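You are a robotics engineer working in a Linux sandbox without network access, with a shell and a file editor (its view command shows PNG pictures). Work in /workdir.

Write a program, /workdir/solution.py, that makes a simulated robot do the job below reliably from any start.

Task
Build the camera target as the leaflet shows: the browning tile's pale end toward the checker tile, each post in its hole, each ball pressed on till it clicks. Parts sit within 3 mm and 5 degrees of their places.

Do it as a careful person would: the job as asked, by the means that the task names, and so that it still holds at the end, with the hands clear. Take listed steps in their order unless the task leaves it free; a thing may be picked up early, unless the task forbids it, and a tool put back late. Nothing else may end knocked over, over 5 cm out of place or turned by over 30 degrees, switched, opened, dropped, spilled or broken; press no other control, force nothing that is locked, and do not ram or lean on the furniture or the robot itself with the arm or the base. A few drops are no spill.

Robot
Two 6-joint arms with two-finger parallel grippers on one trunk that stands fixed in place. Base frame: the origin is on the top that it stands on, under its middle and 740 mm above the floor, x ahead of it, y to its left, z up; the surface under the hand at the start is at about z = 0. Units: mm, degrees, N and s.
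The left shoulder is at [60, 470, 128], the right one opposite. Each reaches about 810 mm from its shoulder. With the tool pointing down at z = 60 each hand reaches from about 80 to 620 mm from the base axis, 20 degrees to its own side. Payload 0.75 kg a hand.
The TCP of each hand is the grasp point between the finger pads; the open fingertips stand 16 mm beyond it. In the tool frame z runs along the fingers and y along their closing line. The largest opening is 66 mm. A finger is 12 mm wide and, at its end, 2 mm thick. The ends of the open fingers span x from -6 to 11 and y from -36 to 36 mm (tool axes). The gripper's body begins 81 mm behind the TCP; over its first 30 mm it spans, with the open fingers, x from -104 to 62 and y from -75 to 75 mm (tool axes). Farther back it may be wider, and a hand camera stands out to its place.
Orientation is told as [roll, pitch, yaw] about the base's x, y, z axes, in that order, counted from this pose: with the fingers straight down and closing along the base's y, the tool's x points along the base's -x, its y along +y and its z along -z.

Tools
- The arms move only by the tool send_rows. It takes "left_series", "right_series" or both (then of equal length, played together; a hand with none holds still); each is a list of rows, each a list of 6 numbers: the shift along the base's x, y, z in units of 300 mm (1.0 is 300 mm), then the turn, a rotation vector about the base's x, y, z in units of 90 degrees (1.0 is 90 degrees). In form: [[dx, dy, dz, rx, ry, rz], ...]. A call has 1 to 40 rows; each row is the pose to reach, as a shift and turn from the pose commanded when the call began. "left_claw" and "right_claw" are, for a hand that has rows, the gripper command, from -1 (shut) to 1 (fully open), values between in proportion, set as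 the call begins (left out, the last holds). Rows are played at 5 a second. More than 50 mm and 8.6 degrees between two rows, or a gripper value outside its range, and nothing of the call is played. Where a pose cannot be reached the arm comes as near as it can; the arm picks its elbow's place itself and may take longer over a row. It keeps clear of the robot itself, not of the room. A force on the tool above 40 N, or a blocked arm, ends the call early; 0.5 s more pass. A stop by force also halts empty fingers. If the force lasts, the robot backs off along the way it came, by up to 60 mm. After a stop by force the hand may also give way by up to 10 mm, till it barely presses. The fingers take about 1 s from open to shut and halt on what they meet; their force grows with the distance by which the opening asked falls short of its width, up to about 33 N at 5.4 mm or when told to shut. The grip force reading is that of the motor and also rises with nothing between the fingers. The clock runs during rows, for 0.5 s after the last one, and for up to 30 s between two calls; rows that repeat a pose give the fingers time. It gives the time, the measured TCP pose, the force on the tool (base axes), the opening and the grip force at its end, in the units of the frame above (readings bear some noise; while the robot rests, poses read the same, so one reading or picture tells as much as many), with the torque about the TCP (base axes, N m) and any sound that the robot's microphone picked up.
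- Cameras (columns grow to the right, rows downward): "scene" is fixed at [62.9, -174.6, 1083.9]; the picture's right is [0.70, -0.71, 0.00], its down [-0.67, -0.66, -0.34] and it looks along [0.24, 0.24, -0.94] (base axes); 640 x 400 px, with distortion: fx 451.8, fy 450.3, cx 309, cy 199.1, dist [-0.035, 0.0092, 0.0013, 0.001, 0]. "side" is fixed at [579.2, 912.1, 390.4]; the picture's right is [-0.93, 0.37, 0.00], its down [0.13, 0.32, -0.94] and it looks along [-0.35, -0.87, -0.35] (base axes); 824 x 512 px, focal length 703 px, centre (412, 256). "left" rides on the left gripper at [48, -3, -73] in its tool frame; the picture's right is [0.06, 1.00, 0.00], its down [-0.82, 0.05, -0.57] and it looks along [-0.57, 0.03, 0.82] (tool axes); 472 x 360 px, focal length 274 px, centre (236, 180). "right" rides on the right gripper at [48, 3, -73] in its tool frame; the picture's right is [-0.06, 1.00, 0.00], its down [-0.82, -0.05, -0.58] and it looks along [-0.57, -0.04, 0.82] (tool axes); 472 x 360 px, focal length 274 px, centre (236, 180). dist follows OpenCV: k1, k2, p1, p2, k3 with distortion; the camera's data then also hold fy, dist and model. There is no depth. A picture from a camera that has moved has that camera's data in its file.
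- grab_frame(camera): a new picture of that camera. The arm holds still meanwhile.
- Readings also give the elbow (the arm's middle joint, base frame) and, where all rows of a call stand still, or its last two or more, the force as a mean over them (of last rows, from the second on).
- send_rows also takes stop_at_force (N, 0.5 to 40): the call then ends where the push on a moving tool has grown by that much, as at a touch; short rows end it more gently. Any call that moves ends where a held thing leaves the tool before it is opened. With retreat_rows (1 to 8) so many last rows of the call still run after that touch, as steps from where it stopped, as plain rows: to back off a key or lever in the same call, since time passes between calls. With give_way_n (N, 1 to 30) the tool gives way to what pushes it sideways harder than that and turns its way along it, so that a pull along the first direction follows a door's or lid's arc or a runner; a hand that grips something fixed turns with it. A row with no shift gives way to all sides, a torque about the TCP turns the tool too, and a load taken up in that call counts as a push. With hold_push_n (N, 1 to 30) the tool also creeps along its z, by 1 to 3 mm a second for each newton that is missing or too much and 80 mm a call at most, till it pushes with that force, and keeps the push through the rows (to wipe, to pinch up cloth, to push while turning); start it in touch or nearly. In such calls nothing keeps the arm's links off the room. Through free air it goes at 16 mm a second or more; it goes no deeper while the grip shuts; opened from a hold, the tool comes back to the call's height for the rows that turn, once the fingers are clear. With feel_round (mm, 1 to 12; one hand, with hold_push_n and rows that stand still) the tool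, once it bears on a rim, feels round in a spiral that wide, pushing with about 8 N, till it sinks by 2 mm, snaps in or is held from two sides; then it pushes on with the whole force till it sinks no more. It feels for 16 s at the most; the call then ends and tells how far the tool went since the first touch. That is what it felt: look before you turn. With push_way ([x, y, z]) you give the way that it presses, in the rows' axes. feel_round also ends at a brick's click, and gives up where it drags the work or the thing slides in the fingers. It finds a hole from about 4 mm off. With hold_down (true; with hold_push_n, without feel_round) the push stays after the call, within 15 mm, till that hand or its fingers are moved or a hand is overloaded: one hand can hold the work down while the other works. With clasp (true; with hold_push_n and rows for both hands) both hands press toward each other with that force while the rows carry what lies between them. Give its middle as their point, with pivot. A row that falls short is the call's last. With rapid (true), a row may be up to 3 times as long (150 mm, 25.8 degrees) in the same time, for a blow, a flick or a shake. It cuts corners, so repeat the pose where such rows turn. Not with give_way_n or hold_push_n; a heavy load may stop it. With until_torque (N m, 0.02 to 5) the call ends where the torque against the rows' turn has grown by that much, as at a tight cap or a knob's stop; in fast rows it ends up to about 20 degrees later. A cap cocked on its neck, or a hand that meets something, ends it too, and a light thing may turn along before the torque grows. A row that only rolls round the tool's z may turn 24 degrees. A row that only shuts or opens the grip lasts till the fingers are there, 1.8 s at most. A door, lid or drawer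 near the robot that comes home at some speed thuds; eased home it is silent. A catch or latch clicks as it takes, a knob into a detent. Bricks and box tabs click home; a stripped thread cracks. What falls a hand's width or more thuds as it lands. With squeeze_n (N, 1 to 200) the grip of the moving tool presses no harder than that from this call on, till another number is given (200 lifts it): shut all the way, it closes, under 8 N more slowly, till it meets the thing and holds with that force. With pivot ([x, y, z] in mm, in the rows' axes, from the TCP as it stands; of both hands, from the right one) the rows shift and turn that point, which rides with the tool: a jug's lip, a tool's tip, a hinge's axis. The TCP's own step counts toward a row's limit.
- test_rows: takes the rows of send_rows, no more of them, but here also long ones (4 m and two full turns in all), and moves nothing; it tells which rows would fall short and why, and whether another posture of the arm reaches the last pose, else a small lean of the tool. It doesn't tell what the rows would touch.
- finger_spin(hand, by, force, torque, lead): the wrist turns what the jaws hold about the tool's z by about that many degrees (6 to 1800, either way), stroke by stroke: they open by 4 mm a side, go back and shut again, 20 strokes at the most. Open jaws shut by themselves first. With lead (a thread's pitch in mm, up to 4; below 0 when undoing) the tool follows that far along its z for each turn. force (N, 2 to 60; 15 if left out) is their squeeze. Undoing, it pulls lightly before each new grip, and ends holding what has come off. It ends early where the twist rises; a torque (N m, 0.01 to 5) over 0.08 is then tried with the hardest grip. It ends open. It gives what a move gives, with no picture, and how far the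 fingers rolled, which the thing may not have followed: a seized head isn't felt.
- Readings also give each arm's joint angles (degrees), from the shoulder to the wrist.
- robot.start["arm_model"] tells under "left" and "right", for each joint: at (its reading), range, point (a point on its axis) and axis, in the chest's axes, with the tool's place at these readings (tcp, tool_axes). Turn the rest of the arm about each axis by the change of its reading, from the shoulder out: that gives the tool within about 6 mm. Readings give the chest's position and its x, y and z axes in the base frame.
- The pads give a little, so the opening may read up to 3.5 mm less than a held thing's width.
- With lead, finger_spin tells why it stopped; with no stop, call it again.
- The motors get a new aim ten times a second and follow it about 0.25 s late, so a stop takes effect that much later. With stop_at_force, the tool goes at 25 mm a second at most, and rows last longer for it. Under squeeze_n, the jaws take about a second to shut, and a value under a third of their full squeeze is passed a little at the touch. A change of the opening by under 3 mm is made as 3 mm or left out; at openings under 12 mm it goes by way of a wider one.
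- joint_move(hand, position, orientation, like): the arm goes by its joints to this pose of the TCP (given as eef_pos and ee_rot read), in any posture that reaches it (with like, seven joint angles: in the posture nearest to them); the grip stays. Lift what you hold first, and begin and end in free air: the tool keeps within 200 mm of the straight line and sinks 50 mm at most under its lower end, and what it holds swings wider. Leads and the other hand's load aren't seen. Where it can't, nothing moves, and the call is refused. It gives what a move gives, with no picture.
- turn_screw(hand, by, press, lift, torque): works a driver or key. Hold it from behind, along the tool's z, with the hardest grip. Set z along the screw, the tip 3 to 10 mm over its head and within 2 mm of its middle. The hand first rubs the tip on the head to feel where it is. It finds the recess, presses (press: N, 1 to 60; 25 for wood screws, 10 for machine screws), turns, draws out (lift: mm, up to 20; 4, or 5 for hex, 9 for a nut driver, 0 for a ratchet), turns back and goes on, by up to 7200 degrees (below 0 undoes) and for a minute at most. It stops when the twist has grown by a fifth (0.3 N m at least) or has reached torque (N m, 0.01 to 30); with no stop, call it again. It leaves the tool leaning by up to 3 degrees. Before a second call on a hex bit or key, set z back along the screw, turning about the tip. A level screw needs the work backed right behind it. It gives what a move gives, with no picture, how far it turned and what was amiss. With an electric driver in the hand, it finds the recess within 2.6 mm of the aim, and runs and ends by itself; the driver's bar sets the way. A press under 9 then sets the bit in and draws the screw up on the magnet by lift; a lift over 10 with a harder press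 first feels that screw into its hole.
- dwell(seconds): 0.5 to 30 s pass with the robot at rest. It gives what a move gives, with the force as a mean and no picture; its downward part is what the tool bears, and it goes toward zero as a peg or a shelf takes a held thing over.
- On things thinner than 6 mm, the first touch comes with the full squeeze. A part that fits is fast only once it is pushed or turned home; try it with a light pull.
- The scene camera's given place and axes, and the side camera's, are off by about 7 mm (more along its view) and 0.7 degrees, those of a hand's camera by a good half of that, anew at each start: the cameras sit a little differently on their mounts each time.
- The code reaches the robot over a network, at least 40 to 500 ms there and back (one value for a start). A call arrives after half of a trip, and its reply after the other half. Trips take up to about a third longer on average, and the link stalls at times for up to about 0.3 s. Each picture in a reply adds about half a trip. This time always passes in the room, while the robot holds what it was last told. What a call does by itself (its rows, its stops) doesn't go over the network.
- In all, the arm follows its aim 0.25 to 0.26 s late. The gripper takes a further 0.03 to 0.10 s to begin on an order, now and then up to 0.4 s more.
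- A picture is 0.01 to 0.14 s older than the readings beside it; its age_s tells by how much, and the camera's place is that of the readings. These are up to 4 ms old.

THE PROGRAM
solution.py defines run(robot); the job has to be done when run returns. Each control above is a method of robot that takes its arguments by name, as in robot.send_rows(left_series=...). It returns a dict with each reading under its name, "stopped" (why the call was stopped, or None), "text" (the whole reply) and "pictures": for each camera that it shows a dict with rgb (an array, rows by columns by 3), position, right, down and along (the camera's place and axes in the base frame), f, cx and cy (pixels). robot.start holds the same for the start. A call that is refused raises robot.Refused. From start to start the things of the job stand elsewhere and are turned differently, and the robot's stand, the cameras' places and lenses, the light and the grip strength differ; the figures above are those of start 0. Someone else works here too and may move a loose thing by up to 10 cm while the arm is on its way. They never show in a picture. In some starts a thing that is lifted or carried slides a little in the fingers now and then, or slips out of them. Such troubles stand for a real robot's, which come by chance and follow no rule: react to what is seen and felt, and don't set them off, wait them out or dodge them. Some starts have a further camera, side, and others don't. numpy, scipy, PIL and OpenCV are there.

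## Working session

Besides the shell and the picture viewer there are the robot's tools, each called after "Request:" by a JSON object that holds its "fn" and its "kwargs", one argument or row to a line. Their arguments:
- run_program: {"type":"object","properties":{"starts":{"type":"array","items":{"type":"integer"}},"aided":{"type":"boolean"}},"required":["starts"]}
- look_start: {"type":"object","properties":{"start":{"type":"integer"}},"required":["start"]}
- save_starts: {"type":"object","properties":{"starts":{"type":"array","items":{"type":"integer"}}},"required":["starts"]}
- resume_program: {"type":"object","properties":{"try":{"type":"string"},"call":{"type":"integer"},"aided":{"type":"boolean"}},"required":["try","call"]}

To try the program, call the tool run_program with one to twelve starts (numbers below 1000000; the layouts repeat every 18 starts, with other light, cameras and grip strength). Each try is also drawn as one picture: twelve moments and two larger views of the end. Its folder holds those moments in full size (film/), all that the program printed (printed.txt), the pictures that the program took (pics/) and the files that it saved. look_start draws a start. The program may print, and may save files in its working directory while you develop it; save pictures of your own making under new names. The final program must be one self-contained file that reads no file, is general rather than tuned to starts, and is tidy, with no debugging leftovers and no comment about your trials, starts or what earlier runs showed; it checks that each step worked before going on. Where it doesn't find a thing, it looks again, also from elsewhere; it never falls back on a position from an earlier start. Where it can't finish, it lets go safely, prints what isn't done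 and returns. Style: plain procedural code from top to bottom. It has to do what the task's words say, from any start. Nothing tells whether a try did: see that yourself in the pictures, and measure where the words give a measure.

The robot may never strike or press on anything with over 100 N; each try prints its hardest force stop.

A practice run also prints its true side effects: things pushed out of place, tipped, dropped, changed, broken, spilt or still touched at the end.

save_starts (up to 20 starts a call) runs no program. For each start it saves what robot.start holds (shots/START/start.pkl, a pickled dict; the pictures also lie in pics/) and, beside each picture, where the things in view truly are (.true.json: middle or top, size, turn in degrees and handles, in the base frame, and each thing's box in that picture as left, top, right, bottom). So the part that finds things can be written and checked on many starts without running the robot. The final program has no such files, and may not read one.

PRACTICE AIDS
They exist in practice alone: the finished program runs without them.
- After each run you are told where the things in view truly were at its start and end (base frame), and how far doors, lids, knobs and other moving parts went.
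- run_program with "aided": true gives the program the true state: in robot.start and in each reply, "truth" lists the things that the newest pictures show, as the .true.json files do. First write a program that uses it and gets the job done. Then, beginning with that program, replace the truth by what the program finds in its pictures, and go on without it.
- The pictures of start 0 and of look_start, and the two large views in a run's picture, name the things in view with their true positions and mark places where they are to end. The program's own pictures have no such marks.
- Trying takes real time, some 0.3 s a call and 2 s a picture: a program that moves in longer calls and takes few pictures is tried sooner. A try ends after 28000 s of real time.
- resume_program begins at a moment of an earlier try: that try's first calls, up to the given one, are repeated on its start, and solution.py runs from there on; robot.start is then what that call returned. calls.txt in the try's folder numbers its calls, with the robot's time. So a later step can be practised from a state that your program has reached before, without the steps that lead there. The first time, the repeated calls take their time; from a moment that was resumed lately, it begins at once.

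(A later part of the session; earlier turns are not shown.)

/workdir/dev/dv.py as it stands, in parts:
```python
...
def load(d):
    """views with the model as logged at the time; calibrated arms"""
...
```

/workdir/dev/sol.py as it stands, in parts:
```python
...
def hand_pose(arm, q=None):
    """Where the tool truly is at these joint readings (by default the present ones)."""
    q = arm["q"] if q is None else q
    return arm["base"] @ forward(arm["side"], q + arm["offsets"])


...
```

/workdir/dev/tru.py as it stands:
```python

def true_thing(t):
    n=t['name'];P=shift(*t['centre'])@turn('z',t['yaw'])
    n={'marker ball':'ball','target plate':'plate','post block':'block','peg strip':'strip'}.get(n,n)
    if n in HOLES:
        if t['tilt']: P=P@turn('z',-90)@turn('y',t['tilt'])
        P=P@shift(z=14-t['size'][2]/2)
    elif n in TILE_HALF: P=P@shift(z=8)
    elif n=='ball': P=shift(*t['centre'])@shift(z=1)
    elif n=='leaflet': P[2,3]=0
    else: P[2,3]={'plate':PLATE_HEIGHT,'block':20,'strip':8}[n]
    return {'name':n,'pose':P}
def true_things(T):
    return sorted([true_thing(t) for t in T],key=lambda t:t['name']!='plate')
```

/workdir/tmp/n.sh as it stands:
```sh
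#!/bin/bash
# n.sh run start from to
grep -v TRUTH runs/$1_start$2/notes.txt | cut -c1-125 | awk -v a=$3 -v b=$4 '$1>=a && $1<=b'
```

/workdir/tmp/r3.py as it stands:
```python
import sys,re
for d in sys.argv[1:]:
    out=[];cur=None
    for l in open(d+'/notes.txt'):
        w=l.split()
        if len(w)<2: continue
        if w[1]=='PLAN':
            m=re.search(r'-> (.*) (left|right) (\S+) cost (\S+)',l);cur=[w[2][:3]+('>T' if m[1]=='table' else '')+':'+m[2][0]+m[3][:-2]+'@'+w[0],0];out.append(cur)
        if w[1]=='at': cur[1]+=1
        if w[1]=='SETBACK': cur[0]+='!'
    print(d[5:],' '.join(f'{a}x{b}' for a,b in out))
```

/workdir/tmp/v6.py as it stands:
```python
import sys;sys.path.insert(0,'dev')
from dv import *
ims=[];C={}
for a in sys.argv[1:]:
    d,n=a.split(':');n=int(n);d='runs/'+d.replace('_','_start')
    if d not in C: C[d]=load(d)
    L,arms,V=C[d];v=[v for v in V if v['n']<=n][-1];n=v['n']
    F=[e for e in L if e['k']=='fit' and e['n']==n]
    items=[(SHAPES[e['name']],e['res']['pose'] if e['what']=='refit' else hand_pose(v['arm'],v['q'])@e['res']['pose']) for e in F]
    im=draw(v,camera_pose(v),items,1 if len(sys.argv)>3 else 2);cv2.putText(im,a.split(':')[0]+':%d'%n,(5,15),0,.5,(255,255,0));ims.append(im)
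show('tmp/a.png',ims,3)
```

```bash
cd /workdir; python tmp/r3.py runs/019_*; grep -h calibrated runs/019_start87/notes.txt runs/019_start90/notes.txt; tmp/n.sh 019 87 540 800 | grep -v -E "cand (block|strip|check|brown|red|blue|green|yel|purp)|leaflet|refit plate|held"
```

```text
019_start74 che:r0@66x1 bro:r0@92!x0 bro:r0@153x1 pur:l30@183x1 yel:l15@210x1 gre:r15@239!x0 blu:l30@304x1 red:l60@330x5 bal:r0@382!x0 bal:r0@490x1 bal:r0@523x1 bal:r0@556!x0 bal:r0@622x1 bal:r30@655x1
019_start76 che:r15@66!x0 che:r15@122x1 bro:r0@147!x0 bro:r0@208x1 pur:l30@236x1 yel:l15@264x1 gre:r30@291x1 blu:r15@317!x0 blu:r15@378!x0 blu:r15@431x1 red:l75@447x1 bal:r0@478!x0 bal:r0@542x1 bal:l15@577x1 bal:r0@612x1 bal:r15@642!x0 bal:r15@794x1 bal:l15@866!x0 bal:l0@924!x0 bal:l0@1024!x0 bal:l0@1082!x0 bal:l0@1224!x0
55    calibrated [0.2, 0.2, 0.8, 0.4, 0.3, 0.2, 0.2, 0.2]
66    calibrated [1.9, 56.3, 2.3, 1.3, 0.4, 0.8, 1.3, 0.3, 0.6]
127    calibrated [0.4, 0.3, 0.2, 0.8, 0.4, 0.3, 0.2, 0.3, 0.1]
138    calibrated [3.8, 0.9, 0.5, 0.4, 0.4, 0.4, 0.4, 0.3, 0.2, 0.4]
55    calibrated [0.1, 0.3, 0.2, 0.2, 0.2, 0.3, 0.2, 0.2]
66    calibrated [59.2, 1.4, 2.3, 2.7, 1.3, 1.2, 0.2, 0.8]
127    calibrated [0.3, 0.2, 0.2, 0.2, 0.4, 0.1, 0.3]
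138    calibrated [2.3, 2.3, 0.3, 0.4, 0.4, 0.4, 0.2]
540    gap 21.4
546 DROP ball [380.9 123.8 197.9]
546 SETBACK injected drop
596    cand ball [ 375.5 -149.3   13.9] 0  0.90 True [0.71, 0.83, 0.86, 0.94]
596    cand ball [ 375.5 -149.3   13.8] 0  0.90 False [0.71, 0.85, 0.86, 0.94]
596    cand ball [ 380.1 -247.6   14.9] 0  0.88 True [0.89, 0.88, 0.8, 0.81]
596    cand ball [ 380.3 -247.7   14.4] 0  0.87 False [0.89, 0.85, 0.8, 0.85]
596    cand ball [ 80.9 -96.8  13.7] 0  0.87 True [0.84, 0.9, 0.78, 0.81]
596    cand ball [ 79.9 -95.1  15. ] 0  0.82 False [0.84, 0.67, 0.78, 0.8]
596    cand ball [ 320.4 -392.2   14.5] 0  0.79 True [0.75, 0.7, 0.68, 0.82]
596    cand ball [ 320.4 -390.    15.2] 0  0.78 False [0.73, 0.7, 0.68, 0.82]
596    cand ball [345.3  91.7  37.2] 0  0.66 True [0.48, 0.12, 0.49, 0.81]
596 STOCK lacking [] placed 7
596 PLAN ball [ 375.5 -149.3   13.9] -> purple post left 45.0 cost 14.5 1026.2
598    refit ball m0.90 s1.00 [-1.1  0.1  1.2  0.  -0.   0. ]
598    neck 0.0 100 0.08
600    refit ball m0.81 s1.00 [-0.4  0.1 -0.3  0.  -0.   0. ]
603    refit ball m0.83 s1.00 [ 0.3 -0.3  0.4 -0.  -0.   0. ]
605    gap 21.8
611    refit purpl m0.95 s0.20 [ 0.1  0.2 -0.1 -0.3  0.2 -0. ]
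613    refit purpl m0.98 s0.43 [ 0.1  0.1 -0.2 -0.3  0.2 -0. ]
614    at [ 0.3  0.1 11.7] [0. 0.]
615    lower [ 0.3 -0.1  3.8]
616    lower [ 0.4 -0.8  1.7]
617    lower [ 1.  -0.5  1.5]
618    press 8 [ 1.  -0.6  1.3]
619    press 12 [ 1.1 -0.7  1.2]
620    press 16 [ 0.9 -1.3  0.1]
624    refit ball m0.95 s0.79 [-0.1 -0.  -0.3  0.  -0.  -0. ]
624    miss [-0.1 -0.  -0.3  0.  -0.  -0. ]
625 PLAN ball [ 380.1 -247.6   14.9] -> yellow post right 15.0 cost 4.7 1103.1
627    refit ball m0.62 s1.00 [ 2.8  0.2 -8.7 -0.   0.  -0. ]
627    neck -1.05 180 0.61
629    refit ball m0.90 s1.00 [-0.9  0.8  7.1 -0.   0.  -0. ]
631    refit ball m0.88 s1.00 [-0.6 -0.7  1.3  0.   0.   0. ]
635    gap 21.4
641    refit yello m0.90 s1.00 [-0.3  0.6 -0.   0.1 -0.3 -0. ]
644    refit yello m0.80 s0.91 [-0.4  0.3 -0.   0.1 -0.2  0. ]
648    at [-0.7 -0.5  9.4] [0. 0.]
649    lower [-0.4  0.1  6.3]
650    lower [0.3 0.9 3.9]
651    lower [-0.1  0.7  2. ]
652    press 8 [-0.1  0.7  1.8]
653    press 12 [-0.1  0.9  1.7]
654    press 16 [-0.   1.   1.6]
655    press 20 [0.1 0.8 0.6]
659    refit ball m0.77 s0.73 [ 0.3  0.7  0.2  0.  -0.  -0. ]
659    miss [ 0.3  0.7  0.2  0.  -0.  -0. ]
660 PLAN ball [ 80.9 -96.8  13.7] -> green post left 0.0 cost 3.1 1152.1
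662    refit ball m0.79 s1.00 [0.  0.5 0.8 0.  0.  0. ]
662    neck -2.4 208 0.75
664    refit ball m0.94 s1.00 [-0.3  0.1 -1.7  0.   0.  -0. ]
667    refit ball m0.94 s1.00 [-0.4  0.   1.3  0.   0.  -0. ]
672    gap 22.2
677 DROP ball [303.5  74.7 188.3]
677 SETBACK injected drop
727    cand ball [360.3  45.3  87. ] 0 on 1.11 True [0.71, 0.86, 0.88, 0.94]
727    cand ball [354.7 165.2  73.5] 0 on 0.93 True [0.5, 0.38, 0.41, 0.97]
727    cand ball [345.6  93.1  34.7] 0  0.80 True [0.8, 0.39, 0.79, 0.7]
727    cand ball [ 318.9 -390.7   14.9] 0  0.77 True [0.69, 0.75, 0.76, 0.78]
727    cand ball [ 320.7 -392.4   14. ] 0  0.76 False [0.72, 0.75, 0.77, 0.73]
727    cand ball [345.5  91.3  36.8] 0  0.65 False [0.46, 0.39, 0.43, 0.79]
727    cand ball [349.2  96.5  35. ] 0  0.61 False [0.17, 0.36, 0.25, 0.73]
727 STOCK lacking ['ball'] placed 9
769    cand ball [360.2  45.4  87. ] 0 on 1.09 True [0.59, 0.91, 0.7, 0.87]
769    cand ball [354.7 165.2  73.5] 0 on 1.02 True [0.5, 0.5, 0.7, 0.95]
769    cand ball [345.5  93.9  33.1] 0  0.85 True [0.83, 0.88, 0.8, 0.64]
769    cand ball [ 318.7 -390.4   15.2] 0  0.79 True [0.7, 0.74, 0.76, 0.81]
769    cand ball [ 319.7 -390.5   14.7] 0  0.78 False [0.68, 0.74, 0.76, 0.79]
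769    cand ball [304.1  75.1  39.1] 0  0.76 True [0.27, 0.23, 0.6, 0.92]
769    cand ball [345.6  91.7  36.4] 0  0.64 False [0.42, 0.38, 0.73, 0.54]
769    cand ball [ -64.3 -610.    18.3] 0  0.57 True [0.64]
769 STOCK lacking [] placed 9
769 PLAN ball [ 318.7 -390.4   15.2] -> green post right 45.0 cost 8.9 1318.6
771    refit ball m0.83 s1.00 [ 0.1 -3.2 -5.6  0.   0.   0. ]
771    neck -2.7 0 0.7
773    refit ball m0.94 s1.00 [-1.   0.5  5.1  0.  -0.  -0. ]
775    refit ball m0.96 s1.00 [ 0.3  0.2  0.7  0.   0.  -0. ]
778    gap 21.8
784    refit green m1.00 s0.62 [ 0.2  0.   0.   0.  -0.  -0. ]
787    refit green m1.00 s0.62 [ 0.2  0.  -0.  -0.  -0.  -0. ]
789    at [-0.1 -0.4 10.2] [0. 0.]
790    lower [-0.2 -0.   5.2]
791    lower [0.3 0.3 1.3]
792    lower [0.3 0.4 1.4]
793    press 8 [0.  1.2 1.2]
794    press 12 [0.4 2.1 1.1]
795    press 16 [0.6 2.4 1. ]
796    press 20 [0.5 2.2 0.3]
800    refit ball m0.97 s0.73 [ 0.1  0.5 -0.2  0.   0.   0. ]
800    miss [ 0.1  0.5 -0.2  0.   0.   0. ]Traceback (most recent call last):
  File "/workdir/tmp/r3.py", line 10, in <module>
    if w[1]=='SETBACK': cur[0]+='!'
                        ~~~^^^
TypeError: 'NoneType' object is not subscriptable
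```

View /workdir/runs/019_start87/film.png

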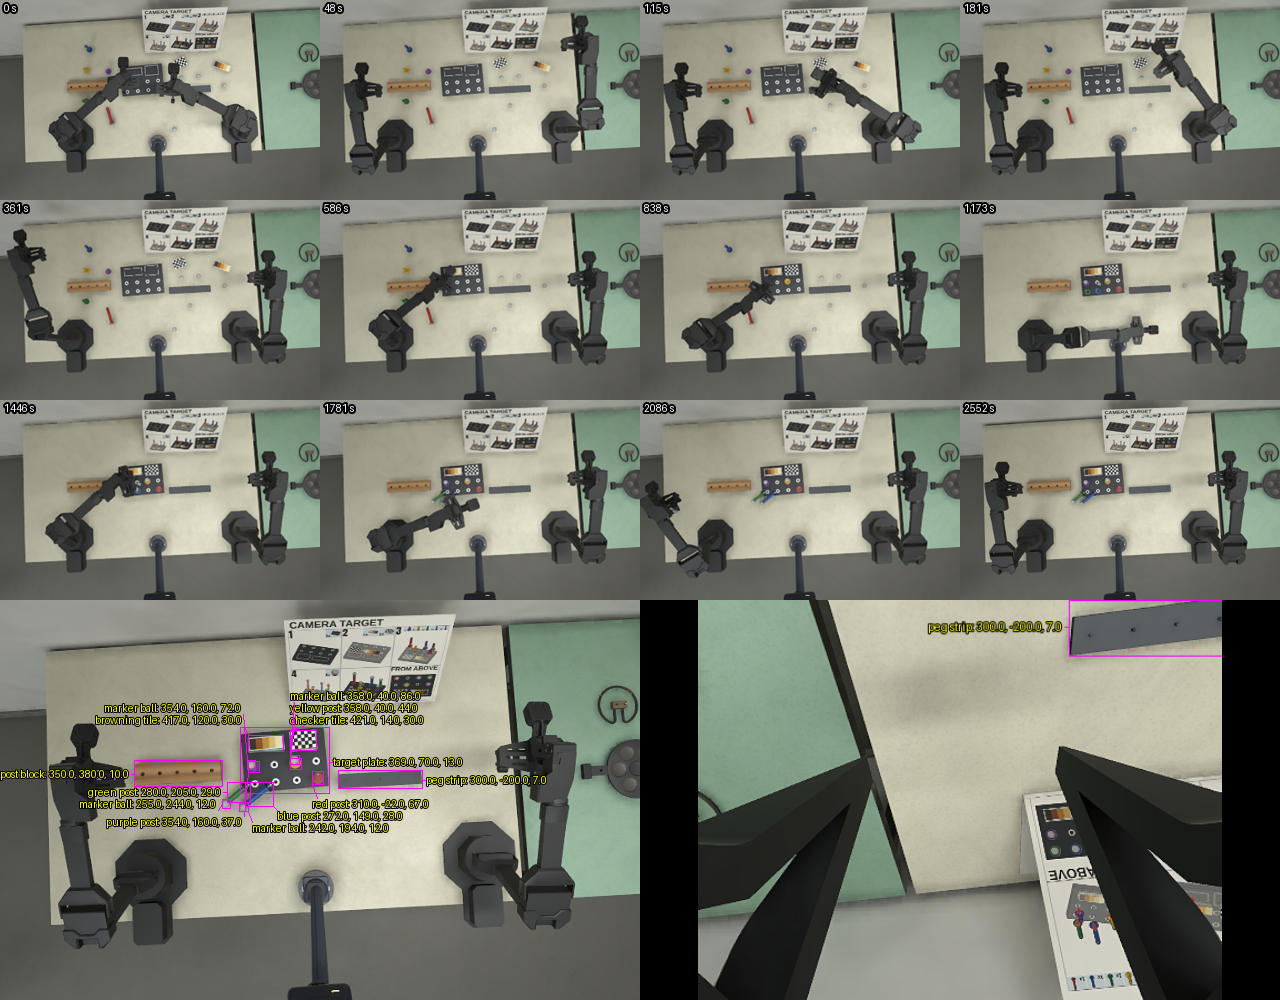

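```bash
cd /workdir; sed -i "s/if w\[1\]=='SETBACK': cur/if w[1]=='SETBACK' and cur: cur/" tmp/r3.py; python tmp/r3.py runs/019_*; tmp/n.sh 019 87 800 915 | grep -v -E "cand (block|strip|check|brown|red|blue|green|yel|purp)|leaflet|refit plate" | head -90;  tmp/n.sh 019 87 1060 1115 | grep -v -E "cand (block|strip|check|brown)|leaflet"
```

```text
019_start74 che:r0@66x1 bro:r0@92!x0 bro:r0@153x1 pur:l30@183x1 yel:l15@210x1 gre:r15@239!x0 blu:l30@304x1 red:l60@330x5 bal:r0@382!x0 bal:r0@490x1 bal:r0@523x1 bal:r0@556!x0 bal:r0@622x1 bal:r30@655x1
019_start76 che:r15@66!x0 che:r15@122x1 bro:r0@147!x0 bro:r0@208x1 pur:l30@236x1 yel:l15@264x1 gre:r30@291x1 blu:r15@317!x0 blu:r15@378!x0 blu:r15@431x1 red:l75@447x1 bal:r0@478!x0 bal:r0@542x1 bal:l15@577x1 bal:r0@612x1 bal:r15@642!x0 bal:r15@794x1 bal:l15@866!x0 bal:l0@924!x0 bal:l0@1024!x0 bal:l0@1082!x0 bal:l0@1224!x0
019_start87 che:r15@138!x0 che:r15@204x1 bro>T:r0@233x0 bro:l0@253x2 pur:l15@287x1 yel:l15@314!x0 yel:l15@377!x0 yel:l15@430x1 gre:l15@445x1 blu:l15@475x1 red:l60@502x1 bal:l30@530!x0 bal:l45@596x1 bal:r15@625x1 bal:l0@660!x0 bal:r45@769x1 bal:l0@801x1 bal:l65@829!x20
019_start89 che:r0@66x1 bro:r0@92!x0 bro:r0@154x1 pur:l30@184!x0 pur:l30@246!x0 pur>T:l29@299x0 pur:r15@310x1 yel:l30@338x1 gre:r30@368x1 blu:l30@397x1 red:l75@427x1 bal:r0@459!x0 bal:r15@527x1 bal:r15@557x1 bal:r0@591x1 bal:l30@627!x0 bal:r15@690x1 bal:l15@724!x0 bal:l15@785!x1 bal:l15@872x0 bal>T:l15@1001x0 bal:l15@1022x1
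019_start90 che:l15@138x1 bro:r15@168!x0 bro:l0@234x1 pur:l0@258!x0 pur:l0@324x1 yel:l0@349x1 gre:l0@374x1 blu:l15@400x1 red:l60@426x1 bal:l15@453!x0 bal:l15@516x1 bal:r45@545x1 bal:l15@577x1 bal:r30@608x1 bal>T:r0@643!x0 bal:l0@710x1
019_start91 bro:r0@66x1 che>T:r0@95!x0 che>T:r0@159x0 che:l15@179x1 pur:l0@209x1 yel:l0@234x1 blu:l15@259!x0 red:l95@323x1 gre>T:l95@353x0 gre:l60@375x1 blu>T:l95@403x0 blu:l60@421x1 bal:r0@451x1 bal:l0@482!x0 bal:l15@536!x0 bal:l15@599x1 bal:r15@632x1 bal:l0@665x1 bal:l0@693!x0
019_start93 che:r15@66!x0 che:r15@126x3 bro:r0@163!x0 pur:l30@231x1 yel:l15@257!x0 bro:r0@364!x4 bro:r8@460!x0 bro>T:r2@515x0 bro:r0@523x3 gre:l30@560x1 blu:l15@587!x0 blu>T:l9@650x0 blu:r15@662x1 red:l60@689x2 bal:r0@731x1 bal:r0@763!x0 bal:r0@826x1 bal:l30@858!x20 bal>T:l30@1052x0 bal:r15@1064!x0 bal:r15@1132x1 bal:l15@1166!x0 bal:l0@1227x0 bal:r45@1230x1
019_start95 che:r0@66x1 bro>T:r0@96!x0 bro>T:r0@157x0 bro:l0@179x1 pur:l15@206x1 yel:l15@231!x0 yel:l15@297!x0 yel:l20@350x1 gre:l15@366x1 blu:l0@392x4 red>T:l95@435x0 red:l60@458x1 bal:l30@489!x0 bal:r45@554x1 bal:r15@585x1 bal:l15@618!x0 bal:l15@682x1 bal:r30@713x1 bal:r15@744x1
800    refit ball m0.97 s0.73 [ 0.1  0.5 -0.2  0.   0.   0. ]
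800    miss [ 0.1  0.5 -0.2  0.   0.   0. ]
801 PLAN ball [304.1  75.1  39.1] -> blue post left 0.0 cost 6.1 1401.6
803    refit ball m1.00 s0.54 [-0.9  4.  -2.6 -0.   0.   0. ]
803    neck -0.44 168 0.3
805    refit ball m1.00 s0.38 [ 0.1  0.2  0.1 -0.   0.  -0. ]
807    refit ball m1.00 s0.31 [-0.1  0.5  0.5 -0.  -0.   0. ]
810    gap 21.8
812    held ball m0.67 s0.62 [-2.   0.8 -0.3 -0.   0.  -0. ]
816    held ball m0.90 s0.62 [-0.1  0.   0.1  0.  -0.   0. ]
816    refit blue  m0.99 s0.82 [ 0.4 -0.1 -0.1  0.2 -0.2 -0. ]
818    held ball m0.93 s0.62 [-0.   0.   0.1  0.  -0.   0. ]
818    refit blue  m0.99 s0.77 [ 0.4 -0.2 -0.   0.1 -0.2 -0. ]
819    at [ 0.3  0.  11.5] [0. 0.]
820    lower [0.4 0.5 3.4]
821    lower [ 0.8 -0.3  1.3]
822    lower [ 0.7 -0.5  1.2]
823    press 8 [ 0.9 -0.9  1. ]
824    press 12 [ 1.1 -1.3  0.9]
825    press 16 [ 1.1 -1.6 -0.3]
829    refit ball m0.97 s0.77 [ 0.4  0.1 -0.2 -0.  -0.  -0. ]
829    miss [ 0.4  0.1 -0.2 -0.  -0.  -0. ]
829 PLAN ball [345.5  93.9  33.1] -> red post left 65.0 cost 16.6 1439.6
831    refit ball m0.90 s1.00 [ 0.5 -0.  -1.2  0.  -0.  -0. ]
831    neck 0.25 236 0.11
833    refit ball m0.77 s0.46 [ 1.9 -0.7  0.9  0.   0.  -0. ]
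835    refit ball m0.76 s0.44 [ 1.8  0.4  0.5 -0.  -0.   0. ]
839    gap 25.7
841    held ball m0.53 s0.75 [ 0.9  2.8 -3.7 -0.   0.  -0. ]
845    held ball m0.67 s0.75 [ 0.6  0.1 -0.7  0.   0.   0. ]
845    refit red p m0.00 s0.00 [0. 0. 0. 0. 0. 0.]
847    held ball m0.75 s0.75 [ 0.1  0.  -0.1  0.   0.   0. ]
847    refit red p m1.00 s0.19 [-0.4  0.1 -0.2 -0.2 -0.5  0. ]
850    at [ 0.7  0.3 10.6] [0. 0.]
851    lower [-0.   0.3  5.1]
852    lower [-0.1 -0.   5.1]
853    lower [ 0.2  0.5 12.5]
854    held ball m0.72 s0.75 [-0.  0.  0.  0.  0.  0.]
854    refit red p m1.00 s0.21 [-0.4  0.2 -0.3 -0.2 -0.5  0. ]
856    at [-0.4  0.6 10.4] [-0.3  0.6]
857    lower [-0.9  0.1  5.2]
858    lower [-0.5 -1.   5.4]
859    lower [-0.8 -0.1 11.6]
860    held ball m0.72 s0.75 [ 0.   0.  -0.1 -0.  -0.  -0. ]
860    refit red p m1.00 s0.22 [-0.5  0.2 -0.1 -0.2 -0.4  0. ]
861    at [-0.4 -1.8 10.6] [-0.6 -1.8]
862    lower [-0.1  0.1  5.3]
863    lower [ 0.1 -0.9  5.2]
864    lower [ 0.2  0.3 10.7]
865    held ball m0.75 s0.75 [ 0.  -0.  -0.1 -0.   0.  -0. ]
865    refit red p m0.97 s0.22 [-0.3  0.1 -0.1 -0.1 -0.5  0. ]
868    at [ 0.3  2.  10.2] [1.  2.2]
869    lower [-0.8 -0.9  5.1]
870    lower [-1.1 -1.2  5. ]
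871    lower [-0.5  0.1 12.3]
872    held ball m0.75 s0.75 [-0.  0. -0. -0.  0. -0.]
872    refit red p m1.00 s0.22 [-0.3  0.  -0.2  0.1 -0.3  0. ]
875    at [-0.8 -0.7 10.6] [-1.4 -1.2]
876    lower [0.1 0.3 5.1]
877    lower [ 0.6 -0.5  5.2]
878    lower [-0.2 -0.4 13.6]
879    held ball m0.75 s0.75 [ 0.  -0.  -0.1 -0.   0.  -0. ]
879    refit red p m0.97 s0.20 [-0.3  0.  -0.2  0.  -0.4  0. ]
883    at [-0.7 -1.  11.1] [ 0.5 -0.9]
884    lower [-0.9 -0.7  5.1]
885    lower [-0.5 -1.4  5.3]
886    lower [-0.2 -0.1 11.3]
887    held ball m0.72 s0.75 [-0.  -0.   0.1  0.   0.   0. ]
887    refit red p m1.00 s0.22 [-0.3  0.1 -0.3 -0.2 -0.4  0. ]
889    at [ 0.4  2.3 11.6] [0.4 2.8]
890    lower [ 0.3 -0.2  5. ]
891    lower [ 0.1 -0.9  5. ]
892    lower [ 0.1 -0.3 12.6]
893    held ball m0.78 s0.75 [-0.   0.1  0.   0.   0.   0. ]
893    refit red p m1.00 s0.22 [-0.3  0.  -0.   0.1 -0.4  0. ]
896    at [-1.4 -3.2 11. ] [-1.7 -3.5]
897    lower [0.8 0.1 4.8]
898    lower [ 0.9 -1.2  5.2]
899    lower [ 1.2 -0.7 11.3]
900    held ball m0.69 s0.75 [ 0.  -0.  -0.1 -0.   0.  -0. ]
900    refit red p m0.97 s0.21 [-0.2  0.  -0.1 -0.1 -0.5  0. ]
903    at [ 1.3  2.  11.1] [1.8 2.2]
904    lower [-0.6 -0.5  5.5]
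905    lower [-0.1 -1.3  5.1]
906    lower [-0.5 -0.7 13.3]
907    held ball m0.75 s0.75 [-0.  0.  0.  0.  0.  0.]
907    refit red p m0.88 s0.21 [-0.2  0.   0.  -0.  -0.3  0. ]
911    at [-1.3  0.6 10.1] [-1.3  0.4]
912    lower [-0.6  0.1  4.8]
913    lower [-0.7 -0.5  4.8]
1067    cand red post [313.3 -16.9  22. ] 0 on 1.19 True [0.88, 1.0, 0.89, 0.98]
1067    cand blue post [293.4 124.   39.3] 99  0.74 True [0.77, 0.7, 0.64]
1067    cand blue post [307.8 102.9  22. ] 0 on 0.70 True [0.16, 0.06, 0.1, 0.12]
1067    cand green post [305.  162.9  22. ] 0 on 0.70 True []
1067    cand green post [295.7 184.9  38.7] 101  0.56 True [0.61]
1067    cand yellow post [360.5  45.3  22. ] 0 on 1.20 True [1.0, 1.0, 0.95, 0.98]
1067    cand purple post [355.  165.2  22. ] 0 on 0.95 True [1.0]
1067    cand ball [360.5  45.3  87. ] 0 on 1.20 True [0.72, 1.0, 0.9, 1.0]
1067    cand ball [355.  165.2  73.5] 0 on 0.85 True [0.5, 0.5, 0.81]
1067    cand ball [305.  162.9 102. ] 0 on 0.70 True [0.25]
1067    cand ball [307.8 102.9 117. ] 0 on 0.70 True [0.04, 0.04, 0.16]
1067    cand ball [253.7 248.2  11.8] 0  0.69 True [0.77, 0.6]
1067    cand ball [240.4 197.2  15.3] 0  0.67 True [0.84]
1067 STOCK lacking [] placed 10
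1109    cand red post [313.  -16.9  22. ] 0 on 1.14 True [0.97, 0.87, 0.83, 0.9]
1109    cand blue post [293.3 124.3  37.6] 102  0.87 True [0.97, 0.61, 0.76, 0.7]
1109    cand blue post [293.2 123.5  38.2] 102  0.82 False [0.86, 0.7, 0.78, 0.77]
1109    cand blue post [253.8 182.4  15.3] 97  0.61 True [0.72, 0.42, 0.22, 0.33]
1109    cand blue post [258.3 171.   16.4] 3  0.60 True [0.7, 0.19, 0.16, 0.19]
1109    cand blue post [274.4 164.7  16.1] 2  0.59 True [0.64, 0.55, 0.2, 0.27]
1109    cand green post [304.7 163.   22. ] 0 on 0.70 True [0.03, 0.03]
1109    cand green post [306.9 173.6  37.2] 98  0.65 True [0.79]
1109    cand yellow post [360.2  45.4  22. ] 0 on 1.19 True [0.96, 1.0, 0.97]
1109    cand purple post [354.7 165.2  22. ] 0 on 1.20 True [1.0, 1.0, 0.93]
1109    cand ball [360.2  45.4  87. ] 0 on 1.14 True [0.93, 0.89, 0.94, 0.94]
1109    cand ball [354.7 165.2  73.5] 0 on 0.84 True [0.5, 0.78, 0.43]
1109    cand ball [240.3 194.2  14.4] 0  0.78 True [0.73, 0.43, 0.38, 0.84]
1109    cand ball [253.1 246.1  13.3] 0  0.71 True [0.7, 0.73, 0.61, 0.55]
1109    cand ball [304.7 163.  102. ] 0 on 0.70 True [0.12, 0.17, 0.25]
1109    cand ball [307.8 102.9 117. ] 0 on 0.70 True [0.05, 0.19, 0.18, 0.17]
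1109 STOCK lacking [] placed 8
```

```bash
cd /workdir; python tmp/v6.py 019_87:803 019_87:831 019_87:833 019_87:835 019_87:841 019_87:843 019_87:845 019_87:847 019_87:854; python - <<'E'
import sys;sys.path.insert(0,'dev')
from dv import *
L,arms,V=load('runs/019_start87')
for v in V:
    if 825<v['n']<860 and v['truth']: print(v['n'],[(t['name'][:5],t['centre']) for t in v['truth'] if t['name'][:4] in('blue','gree')],hand_pose(v['arm'],v['q'])[:3,3],hand_pose(v['arm'],v['q'])[:3,2])
E
```

```text
829 [('blue ', [306.0, 98.0, 59.0]), ('green', [304.0, 158.0, 52.0])] [308.   100.61 174.82] [ 0.01 -0.   -1.  ]
831 [('blue ', [306.0, 98.0, 59.0]), ('green', [304.0, 158.0, 52.0])] [336.77 115.16 186.37] [ 0.05 -0.25 -0.97]
833 [('blue ', [306.0, 98.0, 59.0]), ('green', [304.0, 158.0, 52.0])] [293.91  94.88  58.17] [ 0.9   0.   -0.43]
835 [('blue ', [306.0, 98.0, 59.0]), ('green', [304.0, 158.0, 52.0])] [318.06  93.55  47.82] [ 0.9  -0.   -0.43]
841 [('blue ', [306.0, 98.0, 59.0]), ('green', [304.0, 158.0, 52.0])] [343.16  94.31  71.96] [ 0.91  0.   -0.42]
843 [('blue ', [306.0, 98.0, 59.0]), ('green', [304.0, 158.0, 52.0])] [324.27  44.73 225.8 ] [ 0.2  -0.16 -0.97]
845 [('blue ', [306.0, 98.0, 59.0]), ('green', [304.0, 158.0, 52.0])] [311.58 -10.45 171.24] [-0.42 -0.8  -0.43]
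847 [('blue ', [306.0, 98.0, 59.0]), ('green', [304.0, 158.0, 52.0])] [312.16 -10.98 153.46] [-0.42 -0.8  -0.43]
854 [('blue ', [306.0, 98.0, 59.0]), ('green', [304.0, 158.0, 52.0])] [310.55 -10.8  148.8 ] [-0.41 -0.81 -0.42]
```

View /workdir/tmp/a.png

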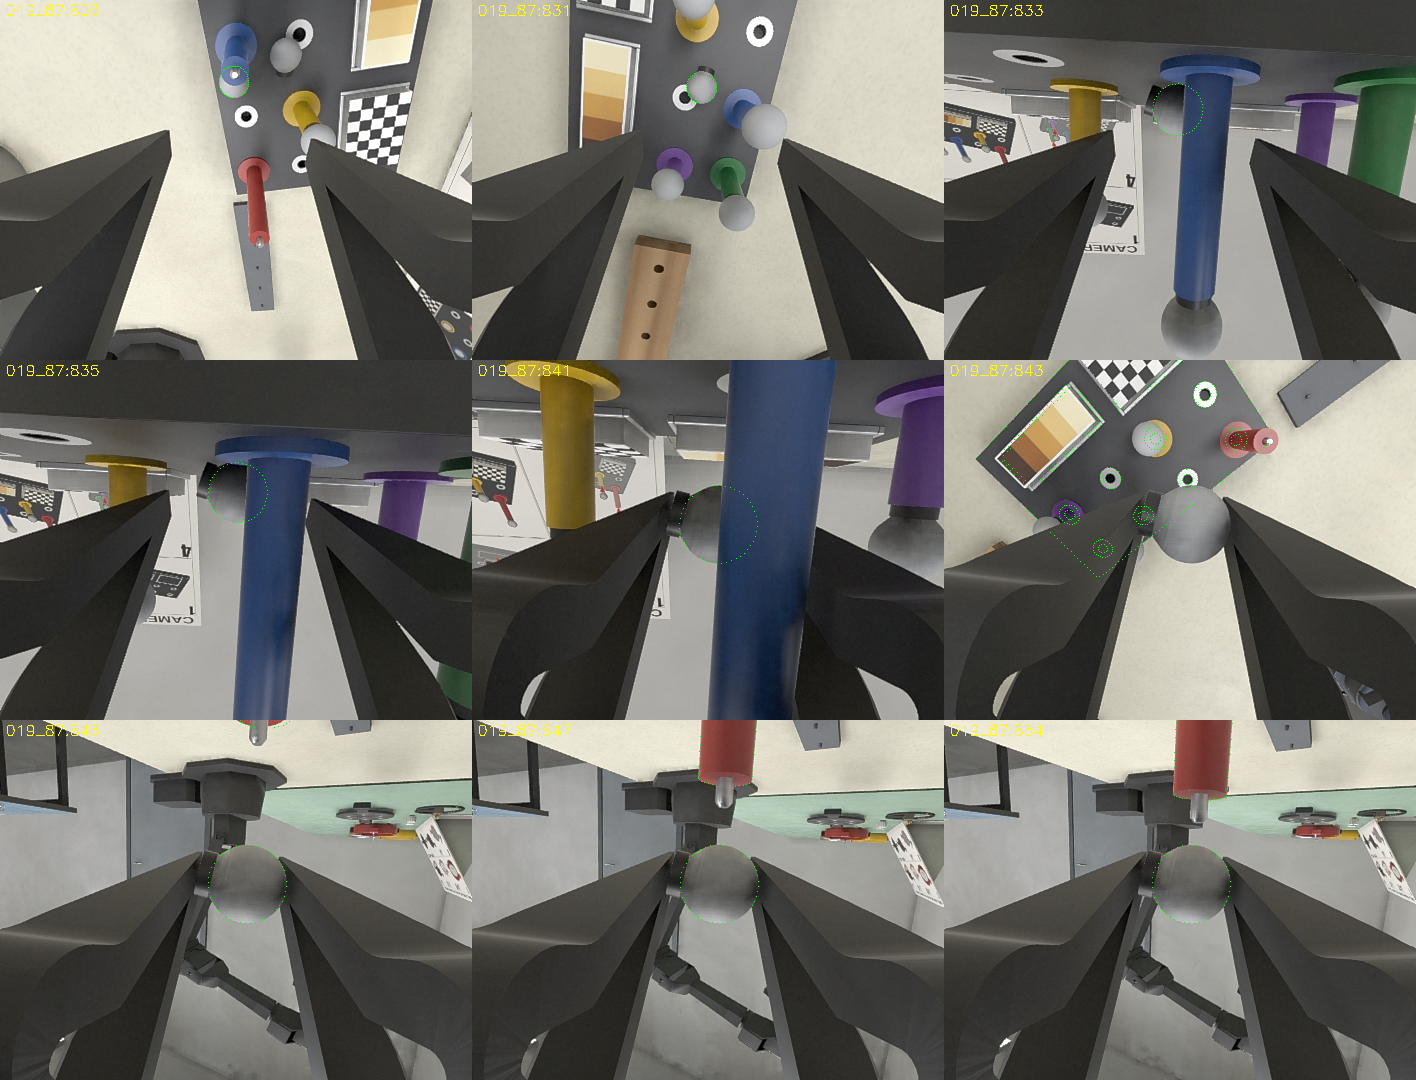

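```bash
cd /workdir; tmp/n.sh 019 74 1100 1200 | grep -E "cand (green|ball)|STOCK|PLAN" | tail -12;  tmp/n.sh 019 93 1470 1520 | grep -E "cand (yell|ball)|STOCK|PLAN" | tail -12; tmp/n.sh 019 76 860 935 | grep -v -E "cand (block|strip|check|brown|red|blue|green|yel|purp)|leaflet"; tmp/n.sh 019 93 1160 1240 | grep -v -E "cand |leaflet"; tmp/n.sh 019 89 724 735;  tmp/n.sh 019 89 785 822 | grep -v -E "cand |plate|leaflet" | head -20; python tmp/v6.py 019_76:868 019_76:870 019_76:872 019_76:874 019_93:860 019_93:869 019_93:1168 019_93:1172 019_93:1229 019_89:726 019_89:731 019_89:787
```

```text
1148 STOCK lacking [] placed 10
1190    cand green post [238.2 290.5  13.5] 97  0.91 True [0.92, 0.9, 0.86, 0.53]
1190    cand green post [238.1 290.6  14. ] 97  0.91 False [0.93, 0.89, 0.86, 0.53]
1190    cand green post [263.4 236.   14.8] 98  0.56 False [0.45, 0.63, 0.38, 0.5]
1190    cand ball [367.4 -13.4  87. ] 0 on 1.18 True [0.97, 0.92, 1.0]
1190    cand ball [414.8 -75.5 117. ] 0 on 1.18 True [0.91, 0.98, 0.97]
1190    cand ball [419.9  44.4 132. ] 0 on 1.14 True [0.89, 1.0]
1190    cand ball [ 362.3 -133.3   73.5] 0 on 1.02 True [0.5, 0.5, 0.65, 0.98]
1190    cand ball [246.8  -6.6  14.1] 0  0.66 True [0.47, 0.7, 0.44, 0.62]
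1190    cand ball [246.3  -6.4  15.7] 0  0.65 False [0.52, 0.7, 0.43, 0.59]
1190    cand ball [404.9 632.5  14.2] 0  0.57 True [0.57, 0.49, 0.56, 0.4]
1190 STOCK lacking [] placed 10
1473 STOCK lacking [] placed 10
1515    cand yellow post [489.8 -48.6  16.6] 103  0.80 True [0.79, 0.74, 0.68, 0.82]
1515    cand yellow post [489.9 -48.5  16.3] 102  0.80 False [0.77, 0.74, 0.7, 0.83]
1515    cand yellow post [461.8 -78.8  17.1] 99  0.57 False [0.63, 0.26, 0.5, 0.46]
1515    cand ball [407.3 -25.3 117. ] 0 on 1.20 True [0.98, 1.0, 1.0]
1515    cand ball [356.4 -84.6  73.5] 0 on 1.16 True [0.5, 0.81, 1.0, 0.92]
1515    cand ball [406.4 -85.3 102. ] 0 on 1.15 True [0.78, 1.0, 0.91]
1515    cand ball [409.   94.7 132. ] 0 on 1.14 True [0.94, 0.94, 0.75]
1515    cand ball [401.5 138.4   7. ] 70  0.76 True [0.73, 0.78, 0.54, 0.72]
1515    cand ball [399.1 138.   15.3] 0  0.73 False [0.7, 0.76, 0.52, 0.55]
1515    cand ball [377.2 677.5  12.5] 0  0.56 True [0.56, 0.29, 0.56]
1515 STOCK lacking [] placed 10
866    cand ball [419.4 -86.5 102. ] 0 on 0.95 True [0.45, 1.0]
866    cand ball [369.4 -86.   73.5] 0 on 0.95 True [0.5, 0.5, 0.45, 1.0]
866    cand ball [420.  -26.5 117. ] 0 on 0.95 True [1.0]
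866    cand ball [370.5  33.9  87. ] 0 on 0.87 True [0.84]
866    cand ball [-30.9 605.7  18.9] 0  0.62 True [0.75]
866    cand ball [-33.5 624.   10.6] 0  0.62 True [0.74]
866    cand ball [508.4 673.4  11.6] 0  0.58 True [0.5, 0.27, 0.43, 0.66]
866    cand ball [426.6  61.1  36.2] 0  0.57 True [0.21, 0.65, 0.31, 0.3]
866 STOCK lacking [] placed 11
866 PLAN ball [-30.9 605.7  18.9] -> red post left 15.0 cost 4.1 1611.2
868    refit ball m0.04 s1.00 [ 0.2  3.9  0.2 -0.  -0.   0. ]
870    refit ball m0.04 s1.00 [-4.8  0.6  0.8  0.   0.   0. ]
872    refit ball m0.04 s1.00 [ 1.5 -0.6 -0.2  0.   0.  -0. ]
874    refit ball m0.38 s1.00 [-10.  -11.1  11.5   0.   -0.    0. ]
874 SETBACK the ball isn't where it was
924    cand ball [370.7  34.1  87. ] 0 on 1.18 True [0.98, 0.98, 0.92]
924    cand ball [369.5 -85.9  73.5] 0 on 0.95 True [0.5, 0.45, 1.0, 0.48]
924    cand ball [420.1 -26.4 117. ] 0 on 0.95 True [1.0]
924    cand ball [419.5 -86.4 102. ] 0 on 0.93 True [0.39, 0.97]
924    cand ball [372.9 680.9  11.3] 0  0.61 True [0.56, 0.67, 0.27]
924    cand ball [-43.8 624.2  10.6] 0  0.60 True [0.71]
924    cand ball [-40.1 608.4  17.6] 0  0.60 True [0.7]
924    cand ball [-39.3 605.3  19.1] 0  0.59 True [0.68]
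924 STOCK lacking [] placed 11
924 PLAN ball [372.9 680.9  11.3] -> red post left 0.0 cost 2.6 1727.0
926    refit ball m0.10 s1.00 [-0.9  2.4  0.1 -0.   0.   0. ]
928    refit ball m0.33 s1.00 [-10.7   1.3  -2.4  -0.   -0.   -0. ]
930    refit ball m0.17 s1.00 [ 4.   2.1  0.6 -0.  -0.  -0. ]
932    refit ball m0.17 s1.00 [ 0.  -7.5  3.6 -0.   0.  -0. ]
932 SETBACK the ball isn't where it was
1160    press 16 [0.2 1.1 0.5]
1161    press 20 [-0.5  1.  -0.6]
1165    refit ball m0.97 s0.75 [ 0.1 -0.4 -0.2 -0.  -0.  -0. ]
1165    miss [ 0.1 -0.4 -0.2 -0.  -0.  -0. ]
1166 PLAN ball [401.4 142.8  13.3] -> red post left 15.0 cost 5.3 1997.8
1168    refit ball m0.96 s1.00 [ 0.7 -4.7 -9.2 -0.  -0.  -0. ]
1168    neck 1.0 136 0.13
1170    refit ball m0.85 s1.00 [-0.7  2.1  6.   0.  -0.  -0. ]
1172    refit ball m0.94 s1.00 [ 0.1  0.   0.1  0.   0.  -0. ]
1177    gap 26.4
1177 SETBACK the fingers missed the ball
1227 STOCK lacking [] placed 9
1227 PLAN ball [401.2 140.9  11.5] -> red post left 0.0 cost 5.4 2078.8
1229    refit ball m0.88 s1.00 [-0.9 -2.9 -5.3 -0.  -0.  -0. ]
1229    neck 1.17 124 0.11
1230 PLAN ball [ 299.3 -492.7   14.5] -> red post right 45.0 cost 8.0 2116.3
1232    refit ball m0.77 s1.00 [-2.1 -0.9 -3.2 -0.   0.  -0. ]
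1232    neck -2.7 0 0.58
1234    refit ball m0.94 s1.00 [-0.2  0.7  4.   0.  -0.  -0. ]
1236    refit ball m0.96 s1.00 [ 0.2 -0.1  0.7  0.  -0.  -0. ]
724 PLAN ball [385.8 260.2  12.7] -> red post left 15.0 cost 6.5 1167.0
726    refit ball m0.62 s1.00 [-2.2  1.2 -4.6 -0.  -0.   0. ]
726    neck 0.93 288 0.12
728    refit ball m0.83 s1.00 [ 0.1  0.2  1.1  0.  -0.   0. ]
730    refit ball m0.79 s1.00 [ 0.1  0.   0.4 -0.  -0.  -0. ]
735    gap 26.7
735 SETBACK the fingers missed the ball
785 STOCK lacking [] placed 11
785 PLAN ball [387.9 262.9  13.5] -> red post left 15.0 cost 5.9 1239.5
787    refit ball m0.79 s1.00 [-3.3  1.3 -7.5 -0.  -0.   0. ]
787    neck 0.86 292 0.1
789    refit ball m0.81 s1.00 [-0.6  0.1  2.3 -0.   0.  -0. ]
791    refit ball m0.75 s1.00 [ 0.1  0.3  0.6  0.  -0.   0. ]
794    gap 25.8
796    held ball m0.79 s0.79 [ 1.7  2.2 -1.8 -0.  -0.  -0. ]
800    held ball m0.76 s0.79 [-0.1 -0.1 -0.1  0.   0.   0. ]
800    refit red p m0.76 s0.58 [ 0.3 -0.2 -0.   0.   0.   0. ]
805    held ball m0.82 s0.79 [-0. -0.  0.  0.  0.  0.]
805    refit red p m1.00 s0.60 [ 0.2 -0.2 -0.   0.   0.  -0. ]
809    at [-0.4  0.1 13.6] [0. 0.]
810    lower [-0.2  0.4  4.1]
811    lower [-0.2 -0.2  4.2]
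812    lower [ 0.1 -0.1  4.1]
813    press 8 [-1.2  0.4 -4.5]
814    press 12 [ -5.2   5.2 -11.4]
815    press 16 [ -8.    9.2 -12.6]
816    press 20 [-13.3  16.4 -21. ]
```

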